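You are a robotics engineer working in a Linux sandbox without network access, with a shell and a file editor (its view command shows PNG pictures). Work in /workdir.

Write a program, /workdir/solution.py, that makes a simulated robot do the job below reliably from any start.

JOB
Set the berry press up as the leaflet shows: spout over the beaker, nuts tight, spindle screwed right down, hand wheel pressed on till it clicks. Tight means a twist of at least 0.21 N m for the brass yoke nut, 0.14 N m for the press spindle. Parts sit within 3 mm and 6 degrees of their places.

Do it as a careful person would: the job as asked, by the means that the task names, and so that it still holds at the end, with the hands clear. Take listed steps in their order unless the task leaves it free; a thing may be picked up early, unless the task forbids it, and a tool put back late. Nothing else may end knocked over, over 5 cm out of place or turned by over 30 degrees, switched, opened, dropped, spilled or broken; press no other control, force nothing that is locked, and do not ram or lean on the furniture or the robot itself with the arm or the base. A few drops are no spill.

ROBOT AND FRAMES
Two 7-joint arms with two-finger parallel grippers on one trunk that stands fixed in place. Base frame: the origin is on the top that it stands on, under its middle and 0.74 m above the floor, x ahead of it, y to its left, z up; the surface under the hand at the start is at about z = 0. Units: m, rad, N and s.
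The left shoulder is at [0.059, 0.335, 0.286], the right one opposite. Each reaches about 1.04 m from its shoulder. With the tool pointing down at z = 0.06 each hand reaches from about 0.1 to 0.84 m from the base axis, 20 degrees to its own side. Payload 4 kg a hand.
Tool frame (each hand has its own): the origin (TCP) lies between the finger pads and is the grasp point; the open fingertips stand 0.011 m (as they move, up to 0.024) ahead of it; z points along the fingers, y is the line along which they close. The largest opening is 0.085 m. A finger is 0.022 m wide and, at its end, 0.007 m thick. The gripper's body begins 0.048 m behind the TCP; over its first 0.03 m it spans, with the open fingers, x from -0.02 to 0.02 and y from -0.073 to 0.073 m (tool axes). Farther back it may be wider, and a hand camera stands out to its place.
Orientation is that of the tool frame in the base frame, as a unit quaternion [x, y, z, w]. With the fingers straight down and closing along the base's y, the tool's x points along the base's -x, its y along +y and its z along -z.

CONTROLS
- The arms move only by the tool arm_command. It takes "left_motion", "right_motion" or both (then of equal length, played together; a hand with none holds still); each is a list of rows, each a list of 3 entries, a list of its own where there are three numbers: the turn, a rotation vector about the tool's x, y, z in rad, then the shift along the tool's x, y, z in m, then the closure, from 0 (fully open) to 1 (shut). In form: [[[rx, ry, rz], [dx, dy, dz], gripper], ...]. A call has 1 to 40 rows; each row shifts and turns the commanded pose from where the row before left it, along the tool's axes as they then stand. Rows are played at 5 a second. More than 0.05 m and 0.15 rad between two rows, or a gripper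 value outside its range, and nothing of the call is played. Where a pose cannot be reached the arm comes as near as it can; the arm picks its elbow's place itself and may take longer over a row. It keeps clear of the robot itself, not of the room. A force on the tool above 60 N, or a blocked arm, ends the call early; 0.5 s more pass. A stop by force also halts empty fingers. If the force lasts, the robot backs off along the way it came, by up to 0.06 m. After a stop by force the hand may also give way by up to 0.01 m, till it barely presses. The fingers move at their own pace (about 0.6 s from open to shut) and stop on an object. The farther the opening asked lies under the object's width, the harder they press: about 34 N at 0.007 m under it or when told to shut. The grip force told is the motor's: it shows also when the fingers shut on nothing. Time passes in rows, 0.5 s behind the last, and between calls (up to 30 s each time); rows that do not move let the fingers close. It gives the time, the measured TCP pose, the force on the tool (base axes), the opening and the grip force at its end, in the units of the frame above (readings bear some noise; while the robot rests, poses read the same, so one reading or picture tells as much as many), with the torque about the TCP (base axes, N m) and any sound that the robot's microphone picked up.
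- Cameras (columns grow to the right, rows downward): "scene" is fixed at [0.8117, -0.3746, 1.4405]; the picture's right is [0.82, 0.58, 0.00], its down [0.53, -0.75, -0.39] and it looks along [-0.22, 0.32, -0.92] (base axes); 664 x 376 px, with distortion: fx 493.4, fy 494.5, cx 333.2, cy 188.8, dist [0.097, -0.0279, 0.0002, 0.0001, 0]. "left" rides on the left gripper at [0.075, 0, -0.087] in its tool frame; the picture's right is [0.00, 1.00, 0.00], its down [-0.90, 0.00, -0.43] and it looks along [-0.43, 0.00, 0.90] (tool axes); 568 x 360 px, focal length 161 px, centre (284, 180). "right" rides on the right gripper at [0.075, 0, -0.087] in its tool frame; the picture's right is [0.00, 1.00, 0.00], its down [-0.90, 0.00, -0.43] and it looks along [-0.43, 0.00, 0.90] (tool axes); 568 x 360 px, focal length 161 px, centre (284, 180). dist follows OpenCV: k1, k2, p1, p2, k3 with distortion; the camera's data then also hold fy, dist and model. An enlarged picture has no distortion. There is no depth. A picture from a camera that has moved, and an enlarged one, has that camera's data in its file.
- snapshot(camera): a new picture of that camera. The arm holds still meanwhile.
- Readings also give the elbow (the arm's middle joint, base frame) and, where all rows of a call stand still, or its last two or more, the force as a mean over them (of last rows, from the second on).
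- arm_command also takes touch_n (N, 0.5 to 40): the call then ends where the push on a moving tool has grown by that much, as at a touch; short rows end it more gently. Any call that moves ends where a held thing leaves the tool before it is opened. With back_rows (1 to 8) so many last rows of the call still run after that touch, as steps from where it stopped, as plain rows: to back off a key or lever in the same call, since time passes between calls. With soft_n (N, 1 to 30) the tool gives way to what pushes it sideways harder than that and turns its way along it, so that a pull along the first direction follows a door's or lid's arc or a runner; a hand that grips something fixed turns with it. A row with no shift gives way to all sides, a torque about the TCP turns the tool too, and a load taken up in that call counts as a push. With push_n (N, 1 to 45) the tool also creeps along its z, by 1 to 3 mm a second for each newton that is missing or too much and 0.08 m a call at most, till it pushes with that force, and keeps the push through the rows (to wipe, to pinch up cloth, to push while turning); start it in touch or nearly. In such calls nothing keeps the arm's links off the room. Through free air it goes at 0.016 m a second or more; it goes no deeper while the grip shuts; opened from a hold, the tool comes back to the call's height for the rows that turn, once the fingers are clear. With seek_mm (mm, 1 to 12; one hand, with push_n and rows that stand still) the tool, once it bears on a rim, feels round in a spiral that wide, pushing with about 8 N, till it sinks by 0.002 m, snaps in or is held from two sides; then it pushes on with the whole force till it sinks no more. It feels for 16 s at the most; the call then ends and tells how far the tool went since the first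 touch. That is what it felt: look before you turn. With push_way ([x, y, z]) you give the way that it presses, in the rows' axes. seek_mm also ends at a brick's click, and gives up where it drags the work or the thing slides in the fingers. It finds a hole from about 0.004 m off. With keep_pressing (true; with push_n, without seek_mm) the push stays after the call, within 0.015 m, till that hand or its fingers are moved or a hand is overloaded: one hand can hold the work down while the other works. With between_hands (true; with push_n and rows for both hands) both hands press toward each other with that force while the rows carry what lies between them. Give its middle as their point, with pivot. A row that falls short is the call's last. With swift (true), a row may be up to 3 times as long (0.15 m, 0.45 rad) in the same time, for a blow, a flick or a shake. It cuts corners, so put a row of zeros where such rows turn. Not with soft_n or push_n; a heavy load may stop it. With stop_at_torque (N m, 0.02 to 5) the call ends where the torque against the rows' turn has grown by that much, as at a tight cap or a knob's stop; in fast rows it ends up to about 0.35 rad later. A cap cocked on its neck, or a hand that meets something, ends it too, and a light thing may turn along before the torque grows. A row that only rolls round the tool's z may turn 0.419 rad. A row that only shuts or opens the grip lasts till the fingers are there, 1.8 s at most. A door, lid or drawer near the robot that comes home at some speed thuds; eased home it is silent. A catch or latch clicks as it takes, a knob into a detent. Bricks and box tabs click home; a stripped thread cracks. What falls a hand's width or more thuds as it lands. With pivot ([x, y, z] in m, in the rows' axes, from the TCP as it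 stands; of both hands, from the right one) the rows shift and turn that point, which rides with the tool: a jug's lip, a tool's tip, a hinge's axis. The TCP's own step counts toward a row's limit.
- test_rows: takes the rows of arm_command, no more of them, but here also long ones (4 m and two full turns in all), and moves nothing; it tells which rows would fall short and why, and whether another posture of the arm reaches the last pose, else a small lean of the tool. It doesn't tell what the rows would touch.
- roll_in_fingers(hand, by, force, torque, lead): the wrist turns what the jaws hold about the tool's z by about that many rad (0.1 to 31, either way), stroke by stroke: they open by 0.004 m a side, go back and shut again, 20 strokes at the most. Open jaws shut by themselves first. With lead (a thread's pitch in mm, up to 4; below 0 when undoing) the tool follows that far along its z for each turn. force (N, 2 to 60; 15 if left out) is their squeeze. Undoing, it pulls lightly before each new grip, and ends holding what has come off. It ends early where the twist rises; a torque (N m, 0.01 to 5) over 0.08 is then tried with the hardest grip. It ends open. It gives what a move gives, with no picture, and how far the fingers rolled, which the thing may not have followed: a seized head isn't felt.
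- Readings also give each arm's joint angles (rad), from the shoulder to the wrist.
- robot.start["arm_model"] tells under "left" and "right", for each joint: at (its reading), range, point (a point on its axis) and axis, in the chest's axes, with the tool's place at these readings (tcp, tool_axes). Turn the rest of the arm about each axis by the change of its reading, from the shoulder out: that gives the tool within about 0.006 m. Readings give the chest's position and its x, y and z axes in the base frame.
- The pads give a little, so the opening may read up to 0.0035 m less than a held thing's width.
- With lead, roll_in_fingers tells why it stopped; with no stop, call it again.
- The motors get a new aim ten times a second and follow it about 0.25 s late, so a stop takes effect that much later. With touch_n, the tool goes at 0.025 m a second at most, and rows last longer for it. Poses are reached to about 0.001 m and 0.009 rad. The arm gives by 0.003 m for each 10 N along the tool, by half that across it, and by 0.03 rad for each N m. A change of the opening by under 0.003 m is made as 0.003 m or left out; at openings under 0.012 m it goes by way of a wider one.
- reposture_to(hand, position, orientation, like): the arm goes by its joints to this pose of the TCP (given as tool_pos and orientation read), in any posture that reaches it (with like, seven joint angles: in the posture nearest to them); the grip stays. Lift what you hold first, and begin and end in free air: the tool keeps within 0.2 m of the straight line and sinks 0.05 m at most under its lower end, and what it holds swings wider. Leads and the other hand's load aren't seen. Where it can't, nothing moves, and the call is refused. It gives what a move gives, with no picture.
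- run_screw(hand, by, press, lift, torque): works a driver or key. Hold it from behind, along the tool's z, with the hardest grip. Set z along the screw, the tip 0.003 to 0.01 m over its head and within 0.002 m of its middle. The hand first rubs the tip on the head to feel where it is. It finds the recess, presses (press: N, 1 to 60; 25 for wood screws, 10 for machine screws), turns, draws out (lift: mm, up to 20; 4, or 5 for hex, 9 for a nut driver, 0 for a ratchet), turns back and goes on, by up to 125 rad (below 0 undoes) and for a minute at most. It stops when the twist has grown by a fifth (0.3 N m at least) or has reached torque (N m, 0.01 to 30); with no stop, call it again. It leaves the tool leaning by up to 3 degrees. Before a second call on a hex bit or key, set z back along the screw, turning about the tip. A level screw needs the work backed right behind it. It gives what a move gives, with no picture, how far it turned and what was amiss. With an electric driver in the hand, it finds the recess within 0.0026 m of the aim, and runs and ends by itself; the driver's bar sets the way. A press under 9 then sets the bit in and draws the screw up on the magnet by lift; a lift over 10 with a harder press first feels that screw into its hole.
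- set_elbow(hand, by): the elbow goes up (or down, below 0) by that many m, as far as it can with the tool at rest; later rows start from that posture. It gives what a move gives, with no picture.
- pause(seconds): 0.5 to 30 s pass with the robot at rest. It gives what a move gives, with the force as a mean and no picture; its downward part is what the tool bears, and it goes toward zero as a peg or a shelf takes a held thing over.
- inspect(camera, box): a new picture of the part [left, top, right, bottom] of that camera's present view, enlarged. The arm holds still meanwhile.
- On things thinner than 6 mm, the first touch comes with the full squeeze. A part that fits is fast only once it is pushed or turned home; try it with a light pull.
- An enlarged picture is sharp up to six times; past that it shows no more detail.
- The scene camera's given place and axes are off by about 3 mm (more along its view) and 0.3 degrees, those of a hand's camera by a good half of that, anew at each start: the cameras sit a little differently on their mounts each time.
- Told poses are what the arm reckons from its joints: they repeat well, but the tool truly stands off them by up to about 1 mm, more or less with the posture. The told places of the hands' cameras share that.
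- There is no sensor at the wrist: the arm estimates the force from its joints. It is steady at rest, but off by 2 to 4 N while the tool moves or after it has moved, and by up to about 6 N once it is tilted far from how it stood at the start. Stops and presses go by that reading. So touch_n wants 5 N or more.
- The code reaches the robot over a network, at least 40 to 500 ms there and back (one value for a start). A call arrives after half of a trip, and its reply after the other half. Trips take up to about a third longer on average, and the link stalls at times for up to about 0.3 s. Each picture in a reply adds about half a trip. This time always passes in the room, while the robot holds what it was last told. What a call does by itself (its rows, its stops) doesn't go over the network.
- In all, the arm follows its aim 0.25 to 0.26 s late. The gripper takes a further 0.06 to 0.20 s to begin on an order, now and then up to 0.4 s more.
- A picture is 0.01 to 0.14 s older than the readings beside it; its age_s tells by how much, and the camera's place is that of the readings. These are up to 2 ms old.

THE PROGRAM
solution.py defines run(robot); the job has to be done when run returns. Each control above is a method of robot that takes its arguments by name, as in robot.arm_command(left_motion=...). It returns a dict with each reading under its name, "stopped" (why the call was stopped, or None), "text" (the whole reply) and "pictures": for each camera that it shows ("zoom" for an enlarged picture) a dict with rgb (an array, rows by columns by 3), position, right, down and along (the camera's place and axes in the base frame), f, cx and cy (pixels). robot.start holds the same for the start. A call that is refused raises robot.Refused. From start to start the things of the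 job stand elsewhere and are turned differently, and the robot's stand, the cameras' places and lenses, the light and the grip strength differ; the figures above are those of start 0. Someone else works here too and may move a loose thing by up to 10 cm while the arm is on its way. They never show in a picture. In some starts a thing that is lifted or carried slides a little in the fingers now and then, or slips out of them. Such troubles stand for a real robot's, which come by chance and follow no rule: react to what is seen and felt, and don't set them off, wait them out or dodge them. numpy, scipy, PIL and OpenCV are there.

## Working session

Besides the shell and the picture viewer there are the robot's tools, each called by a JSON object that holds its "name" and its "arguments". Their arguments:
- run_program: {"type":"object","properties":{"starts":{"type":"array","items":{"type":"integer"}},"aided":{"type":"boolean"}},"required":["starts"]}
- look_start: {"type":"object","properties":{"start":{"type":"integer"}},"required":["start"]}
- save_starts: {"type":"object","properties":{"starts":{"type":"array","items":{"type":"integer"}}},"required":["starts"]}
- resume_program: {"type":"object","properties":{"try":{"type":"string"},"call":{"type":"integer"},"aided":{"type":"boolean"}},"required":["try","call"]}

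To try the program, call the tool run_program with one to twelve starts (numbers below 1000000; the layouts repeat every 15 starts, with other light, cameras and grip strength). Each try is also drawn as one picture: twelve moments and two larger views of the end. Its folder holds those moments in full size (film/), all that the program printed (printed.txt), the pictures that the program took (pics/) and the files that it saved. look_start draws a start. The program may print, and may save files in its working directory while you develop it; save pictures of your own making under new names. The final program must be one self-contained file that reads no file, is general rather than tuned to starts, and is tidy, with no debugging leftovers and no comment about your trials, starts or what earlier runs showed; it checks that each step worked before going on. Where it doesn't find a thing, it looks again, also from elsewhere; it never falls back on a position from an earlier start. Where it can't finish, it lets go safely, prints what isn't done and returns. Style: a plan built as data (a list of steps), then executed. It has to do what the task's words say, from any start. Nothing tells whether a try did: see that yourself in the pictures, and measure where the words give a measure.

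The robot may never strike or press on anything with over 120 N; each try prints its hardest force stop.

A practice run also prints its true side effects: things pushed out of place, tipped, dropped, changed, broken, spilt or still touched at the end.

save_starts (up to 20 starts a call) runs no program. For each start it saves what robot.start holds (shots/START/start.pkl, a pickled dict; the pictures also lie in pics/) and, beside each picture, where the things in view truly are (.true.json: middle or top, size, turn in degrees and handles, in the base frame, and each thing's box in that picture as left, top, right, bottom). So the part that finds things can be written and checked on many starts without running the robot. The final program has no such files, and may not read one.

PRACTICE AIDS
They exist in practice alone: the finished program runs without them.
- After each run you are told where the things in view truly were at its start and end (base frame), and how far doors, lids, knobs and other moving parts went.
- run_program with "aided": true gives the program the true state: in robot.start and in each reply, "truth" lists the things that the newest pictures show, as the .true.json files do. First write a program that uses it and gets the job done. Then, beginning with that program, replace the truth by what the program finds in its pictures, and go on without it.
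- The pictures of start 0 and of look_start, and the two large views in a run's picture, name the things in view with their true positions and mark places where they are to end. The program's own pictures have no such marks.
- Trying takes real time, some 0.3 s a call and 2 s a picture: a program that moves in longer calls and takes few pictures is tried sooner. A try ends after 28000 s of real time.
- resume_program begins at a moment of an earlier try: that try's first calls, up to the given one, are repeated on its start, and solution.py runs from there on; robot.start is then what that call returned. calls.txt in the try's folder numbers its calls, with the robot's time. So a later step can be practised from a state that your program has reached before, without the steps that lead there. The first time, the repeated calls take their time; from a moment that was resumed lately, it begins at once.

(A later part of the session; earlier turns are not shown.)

```bash
cd /workdir && ls && wc -l src/* && cat dev/build.sh
```

```text
dev
pics
runs
shots
solution.py
src
start0
  133 src/a_geometry.py
  220 src/b_vision.py
  321 src/c_parts.py
  332 src/d_arm.py
  161 src/e_survey.py
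  204 src/f_room.py
  127 src/g_measure.py
  283 src/h_job.py
  192 src/i_plan.py
 1973 total
#!/bin/bash
# build.sh final | build.sh dev [LAST_STEP_EXCL [STATE_FILE]]
cd /workdir; cat src/[a-y]_*.py > /tmp/sol.py
if [ "$1" != final ]; then cat dev/harness.py >> /tmp/sol.py; echo "_LAST=${2:-99}; _RESUME='$3'" >> /tmp/sol.py; fi
cp /tmp/sol.py solution.py; python3 -c "import solution" && wc -l solution.py
```

```bash
cd /workdir && cat src/a_geometry.py src/b_vision.py
```

```text
"""Set up the berry press as its leaflet shows.

PLAN, at the end of the file, lists the steps; run() carries them out. The parts are found by
their colours in a survey of the table, measured by their edges from close by, measured again in
the fingers, set down by touch and looked at once more before the next step begins.

A pose is a 4 x 4 matrix in the base frame. A part's origin is the foot of its axis, with z up.
"""
import itertools
from contextlib import suppress
from dataclasses import dataclass, field, replace
from functools import cached_property

import cv2
import numpy as np
from scipy.ndimage import gaussian_filter1d
from scipy.spatial.transform import Rotation

UP = np.array([0.0, 0.0, 1.0])


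class Trouble(Exception):
    """A step did not go as it should."""


class NoRoute(Trouble):
    """An arm cannot get to where it is wanted; it has not moved."""


class Lost(Trouble):
    """A thing is not where it was, so the table has to be looked over again."""


# ---------------------------------------------------------------------------------------------
# Geometry
# ---------------------------------------------------------------------------------------------

def rigid(six):
    """Pose(s) from a shift and a rotation vector."""
    six = np.asarray(six, float)
    flat = six.reshape(-1, 6)
    poses = np.tile(np.eye(4), (len(flat), 1, 1))
    poses[:, :3, :3] = Rotation.from_rotvec(flat[:, 3:]).as_matrix()
    poses[:, :3, 3] = flat[:, :3]
    return poses.reshape(six.shape[:-1] + (4, 4))


def at(x=0.0, y=0.0, z=0.0, yaw=0.0):
    return rigid([x, y, z, 0, 0, yaw])


def frame_from(x_axis, y_axis, z_axis, origin):
    return np.vstack([np.column_stack([x_axis, y_axis, z_axis, origin]), [0, 0, 0, 1]])


def pitched(angle):
    return rigid([0, 0, 0, 0, angle, 0])


DOWN = np.diag([1.0, -1.0, -1.0, 1.0])
inverse = np.linalg.inv
norm = np.linalg.norm


def carry(pose, points):
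    """Points given in the frame(s) of pose, in the outer frame."""
    return np.asarray(points, float) @ np.swapaxes(pose[..., :3, :3], -1, -2) + pose[..., None, :3, 3]


def raised(pose, height):
    return at(z=height) @ pose


def turn_of(pose):
    return Rotation.from_matrix(pose[..., :3, :3]).as_rotvec()


def yaw_of(pose):
    return np.arctan2(pose[..., 1, 0], pose[..., 0, 0])


def lean_of(pose):
    """Angle between the pose's z and the upright."""
    return float(np.arccos(np.clip(pose[2, 2], -1, 1)))


def wrap(angle):
    return (angle + np.pi) % (2 * np.pi) - np.pi


def span(half, step):
    count = int(round(half / step))
    return np.arange(-count, count + 1) * step


def grid(*axes):
    return np.stack(np.meshgrid(*axes, indexing="ij"), -1).reshape(-1, len(axes)).astype(float)


def lattice(**ranges):
    """Shifts and turns, as rows of six, from the values that some of x, y, z, rx, ry and rz are to take."""
    return grid(*[ranges.get(name, [0]) for name in ("x", "y", "z", "rx", "ry", "rz")])


def outside(*gaps):
    """Signed distance to a solid, from the signed gaps to its faces."""
    gaps = np.array(gaps)
    return norm(np.maximum(gaps, 0), axis=0) + np.minimum(gaps.max(0), 0)


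def drum(radius, z0, z1, x=0.0, y=0.0, bore=-1.0):
    """Signed distance to a cylinder, or a tube, along z."""
    def distance(p):
        r = np.hypot(p[..., 0] - x, p[..., 1] - y)
        return outside(np.maximum(r - radius, bore - r), np.maximum(z0 - p[..., 2], p[..., 2] - z1))
    return distance


def brick(x0, x1, y0, y1, z0, z1):
    """Signed distance to a box."""
    def distance(p):
        return outside(*np.moveaxis(np.maximum([x0, y0, z0] - p, p - [x1, y1, z1]), -1, 0))
    return distance


def rod(start, end, radius):
    """Signed distance to a rod with round ends."""
    def distance(p):
        share = np.clip((p - start) @ (end - start) / (norm(end - start) ** 2 + 1e-12), 0, 1)
        return norm(p - start - share[..., None] * (end - start), axis=-1) - radius
    return distance


# ---------------------------------------------------------------------------------------------
# Pictures, and fitting a part's edges to them
# ---------------------------------------------------------------------------------------------

def ring(radius, z, x=0.0, y=0.0, count=48, arc=(0, 360)):
    """Edge points (place and direction) on a level circle."""
    a = np.radians(arc[0] + (arc[1] - arc[0]) * (np.arange(count) + 0.5) / count)
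    return np.c_[x + radius * np.cos(a), y + radius * np.sin(a), z + 0 * a, -np.sin(a), np.cos(a), 0 * a]


def stroke(start, end, count=12):
    """Edge points on a straight line."""
    way = np.subtract(end, start)
    return np.c_[np.linspace(start, end, count), np.tile(way / norm(way), (count, 1))]


def border(x0, x1, y0, y1, z, step=0.005):
    """Edge points on a level rectangle."""
    corners = np.array([[x0, y0, z], [x1, y0, z], [x1, y1, z], [x0, y1, z], [x0, y0, z]])
    return np.vstack([stroke(a, b, int(norm(b - a) / step) + 3)[1:-1] for a, b in zip(corners, corners[1:])])


def facing(eye, radius, z, count=12):
    """Edge points on that arc of a level circle about z which faces eye."""
    middle = np.degrees(np.arctan2(eye[1], eye[0]))
    half = 0.85 * np.degrees(np.arccos(min(1.0, radius / np.hypot(eye[0], eye[1]))))
    return ring(radius, z, count=count if half > 35 else 0, arc=(middle - half, middle + half))


def flanks(eye, radius, z0, z1, count=10, x=0.0):
    """Edge points on the outline of a cylinder along z, as it looks from eye."""
    off = np.arccos(min(1.0, radius / np.hypot(eye[0] - x, eye[1])))
    sides = np.arctan2(eye[1], eye[0] - x) + np.array([-off, off])
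    return np.vstack([stroke([x + radius * np.cos(a), radius * np.sin(a), z0],
                             [x + radius * np.cos(a), radius * np.sin(a), z1], count if off > 0.6 else 0)
                      for a in sides])


def along(grain, ways):
    """How well a picture's grain runs along some unit directions (-1 to 1)."""
    return grain[..., 0] * (ways[..., 0] ** 2 - ways[..., 1] ** 2) + grain[..., 1] * 2 * ways[..., 0] * ways[..., 1]


class View:
    """A picture, with the pose of its camera (x right, y down, z ahead)."""

    def __init__(self, picture, camera=None, tool=None, opening=0.0, screens=()):
        self.rgb = np.asarray(picture["rgb"])
        self.focal = np.array([picture["f"], picture.get("fy", picture["f"])])
        self.centre = np.array([picture["cx"], picture["cy"]]) - 0.5
        self.bend = picture.get("dist", (0.0, 0.0))[:2]
        self.size = np.array(self.rgb.shape[1::-1])
        if camera is None:
            camera = frame_from(*[picture[k] for k in ("right", "down", "along", "position")])
        self.camera, self.tool, self.opening = camera, tool, opening
        self.screen(screens)

    @cached_property
    def tones(self):
        return np.sqrt(self.rgb.astype(np.float32))

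    @cached_property
    def grain(self):
        """At each pixel, the direction of the edge there, as the cosine and sine of twice its angle."""
        smooth = cv2.GaussianBlur(self.tones, (0, 0), 1.0)
        gx, gy = (cv2.Sobel(smooth, cv2.CV_32F, *order, scale=1 / 8) for order in ((1, 0), (0, 1)))
        power = (gx ** 2 + gy ** 2).sum(2) + 0.12 ** 2
        return np.dstack([(gy ** 2 - gx ** 2).sum(2), -2 * (gx * gy).sum(2)]) / power[..., None]

    def pixels(self, points):
        """Pixels of points given in the camera's frame."""
        plane = points[..., :2] / np.maximum(points[..., 2:], 1e-3)
        if self.bend[0]:
            r2 = np.minimum((plane ** 2).sum(-1, keepdims=True), 1.5)
            plane = plane * (1 + self.bend[0] * r2 + self.bend[1] * r2 ** 2)
        return self.centre + self.focal * plane

    @cached_property
    def rays(self):
        """Unit rays (camera's frame) through the middles of squares of 4 x 4 pixels."""
        spots = np.dstack(np.meshgrid(*[np.arange(1.5, size, 4) for size in self.size]))
        plane = (spots - self.centre) / self.focal
        plane /= 1 + self.bend[0] * (plane ** 2).sum(2, keepdims=True)
        rays = np.dstack([plane, np.ones(plane.shape[:2])])
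        return rays / norm(rays, axis=2, keepdims=True)

    def screen(self, things):
        """Take note of things that stand in the way of the view."""
        rays = self.rays @ self.camera[:3, :3].T
        depths = [thing.depths(self.camera[:3, 3], rays) for thing in things]
        self.depths = np.min(depths, axis=0) if depths else None

    def unscreened(self, points):
        """Which points (camera's frame) are in the picture and not behind a thing."""
        spots = self.pixels(points)
        seen = ((spots > 2) & (spots < self.size - 3)).all(-1)
        if self.depths is not None:
            columns, rows = np.moveaxis(np.clip(spots, 0, self.size - 1).astype(int) // 4, -1, 0)
            seen &= self.depths[rows, columns] > norm(points, axis=-1) - 0.006
        return seen

    def shows(self, points):
        """Which points (camera's frame) are in the picture and neither behind a thing nor behind the hand."""
        seen = self.unscreened(points)
        if self.tool is not None:
            mount = inverse(self.tool) @ self.camera
            eye, rays = mount[:3, 3], points @ mount[:3, :3].T + 1e-9
            for low, high in hand_boxes(self.opening):
                first, last = (low - eye) / rays, (high - eye) / rays
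                enter, leave = np.minimum(first, last).max(-1), np.maximum(first, last).min(-1)
                seen &= (enter > leave) | (enter > 1) | (leave < 0)
        return seen

    def sample(self, image, spots):
        """Values of an image at rows and columns of pixels; nothing beyond its border."""
        spots = np.clip(spots, -9, 9999).astype(np.float32)
        return cv2.remap(image, spots[..., 0], spots[..., 1], cv2.INTER_LINEAR)

    def outline(self, relative, edges):
        """Pixels and unit directions of edge points, for pose(s) relative to the camera."""
        spots = self.pixels(carry(relative, edges[:, :3]))
        ways = self.pixels(carry(relative, edges[:, :3] + 1e-3 * edges[:, 3:])) - spots
        return spots, ways / (norm(ways, axis=-1, keepdims=True) + 1e-9)

    def agreement(self, relative, edges, blur):
        """For each of many poses, how well the picture's edges run along the model's (-1 to 1)."""
        depth = carry(relative[len(relative) // 2], edges[:, :3])[:, 2].mean()
        grain = cv2.GaussianBlur(self.grain, (0, 0), max(0.8, blur * self.focal[0] / depth))
        scores = []
        for chunk in np.array_split(relative, len(relative) // 2000 + 1):
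            spots, ways = self.outline(chunk, edges)
            scores.append(along(self.sample(grain, spots), ways).mean(1))
        return np.concatenate(scores)

    def find_edges(self, relative, edges, reach):
        """The picture's edge near each model point: pixel, normal, metres a pixel, found or not."""
        spots, ways = self.outline(relative, edges)
        normals = ways[:, ::-1] * [1, -1]
        scale = carry(relative, edges[:, :3])[:, 2] / self.focal[0]
        wide = np.maximum(reach / scale, 1.5)
        steps = span(wide.max() + 3, 0.5)
        lines = spots[:, None] + steps[:, None] * normals[:, None]
        profile = sum(self.sample(self.tones, lines + side * ways[:, None]) for side in (-1.5, 0, 1.5))
        slope = norm(gaussian_filter1d(profile, 1.6, axis=1, order=1), axis=2)
        before, here, after = slope[:, :-2], slope[:, 1:-1], slope[:, 2:]
        away = steps[1:-1] / wide[:, None]
        peak = (here >= before) & (here > after) & (here > 0.12) & (abs(away) < 1)
        best = (peak * np.sqrt(here) * (1 - 0.6 * away ** 2)).argmax(1)
        pick = np.arange(len(spots)), best
        fine = 0.25 * (before[pick] - after[pick]) / (before[pick] - 2 * here[pick] + after[pick] - 1e-9)
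        spots = spots + (steps[1:-1][best] + np.clip(fine, -0.5, 0.5))[:, None] * normals
        grain = sum(self.sample(self.grain, (spots + side * ways)[None])[0] for side in (-2, 0, 2))
        return spots, normals, scale, peak[pick] & (along(grain, ways) > 0.7 * norm(grain, axis=1) + 0.1)


def visible_edges(view, relative, model):
    edges = model(inverse(relative)[:3, 3])
    return edges[view.shows(carry(relative, edges[:, :3]))]


def fit_edges(views, model, relatives, leeway, trials=None, reach=0.0012):
    """Fit the edges of a model to some views.

    relatives(x) gives the model's pose in each view's camera for the unknowns x, which are expected
    to lie within leeway of zero. The fit begins at the best few of the trials. Returns x and the share
    of the model's visible edges that the pictures bear out.
    """
    trials = np.zeros((1, 6)) if trials is None else trials
    scores = np.zeros(len(trials))
    for view, first, many in zip(views, relatives(np.zeros(6)), relatives(trials)):
        edges = visible_edges(view, first, model)
        if len(edges) and len(trials) > 1:
            scores += view.agreement(many, edges[::len(edges) // 120 + 1], reach / 2)
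    fits = []
    while len(fits) < 4 and scores.max() > -np.inf and not any(support > 0.8 for _, support in fits):
        start = trials[scores.argmax()]
        fits.append(settle(views, model, relatives, np.asarray(leeway, float), start.copy(), reach))
        scores[norm((trials - start) * [1, 1, 1, 0.06, 0.06, 0.06], axis=1) < 2 * reach] = -np.inf
    return fits[int(np.argmax([support - 0.02 * rank for rank, (_, support) in enumerate(fits)]))]


def settle(views, model, relatives, leeway, x, reach):
    """Draw the model's edges, from x on, to the nearest edges of the pictures."""
    free = np.flatnonzero(leeway)
    nudges = np.vstack([np.zeros(len(x)), 1e-5 * np.eye(len(x))[free]])
    support = 0.0
    for width in reach * np.array([1.3, 1.0, 0.7, 0.5, 0.4]):
        sets = [visible_edges(view, relative, model) for view, relative in zip(views, relatives(x))]
        if min(len(edges) for edges in sets) < 10:
            return x, 0.0
        found = [view.find_edges(relative, edges, width)
                 for view, relative, edges in zip(views, relatives(x), sets)]
        for _ in range(4):
            rows, weights, good = [], [], []
            for view, many, edges, (spots, normals, scale, real) in zip(
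                    views, relatives(x + nudges), sets, found):
                gaps = ((view.pixels(carry(many, edges[:, :3])) - spots) * normals).sum(-1) * scale
                slack = np.maximum(width / 3, 0.5 * scale)
                rows.append(gaps.T)
                weights.append(real / (1 + (gaps[0] / slack) ** 2) * 12 / len(edges) / 1.5e-4 ** 2)
                good.append(real & (abs(gaps[0]) < np.maximum(3e-4, 0.8 * scale)))
            rows, weights = np.vstack(rows), np.concatenate(weights)
            slopes = (rows[:, 1:] - rows[:, :1]) / 1e-5
            stiff = leeway[free] ** -2
            x[free] -= np.linalg.solve(slopes.T * weights @ slopes + np.diag(stiff),
                                       slopes.T * weights @ rows[:, 0] + stiff * x[free])
            support = float(np.concatenate(good).mean())
    return x, support


def fit_pose(views, model, guess, leeway, trials=None, axes=None, reach=0.0012):
    """The pose near guess that the views bear out best; the unknowns are shifts and turns in axes."""
    axes = guess if axes is None else axes
    rest = inverse(axes) @ guess
    leads = [inverse(view.camera) @ axes for view in views]
    x, support = fit_edges(views, model, lambda x: [lead @ rigid(x) @ rest for lead in leads],
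                           leeway, trials, reach)
    return axes @ rigid(x) @ rest, support
```

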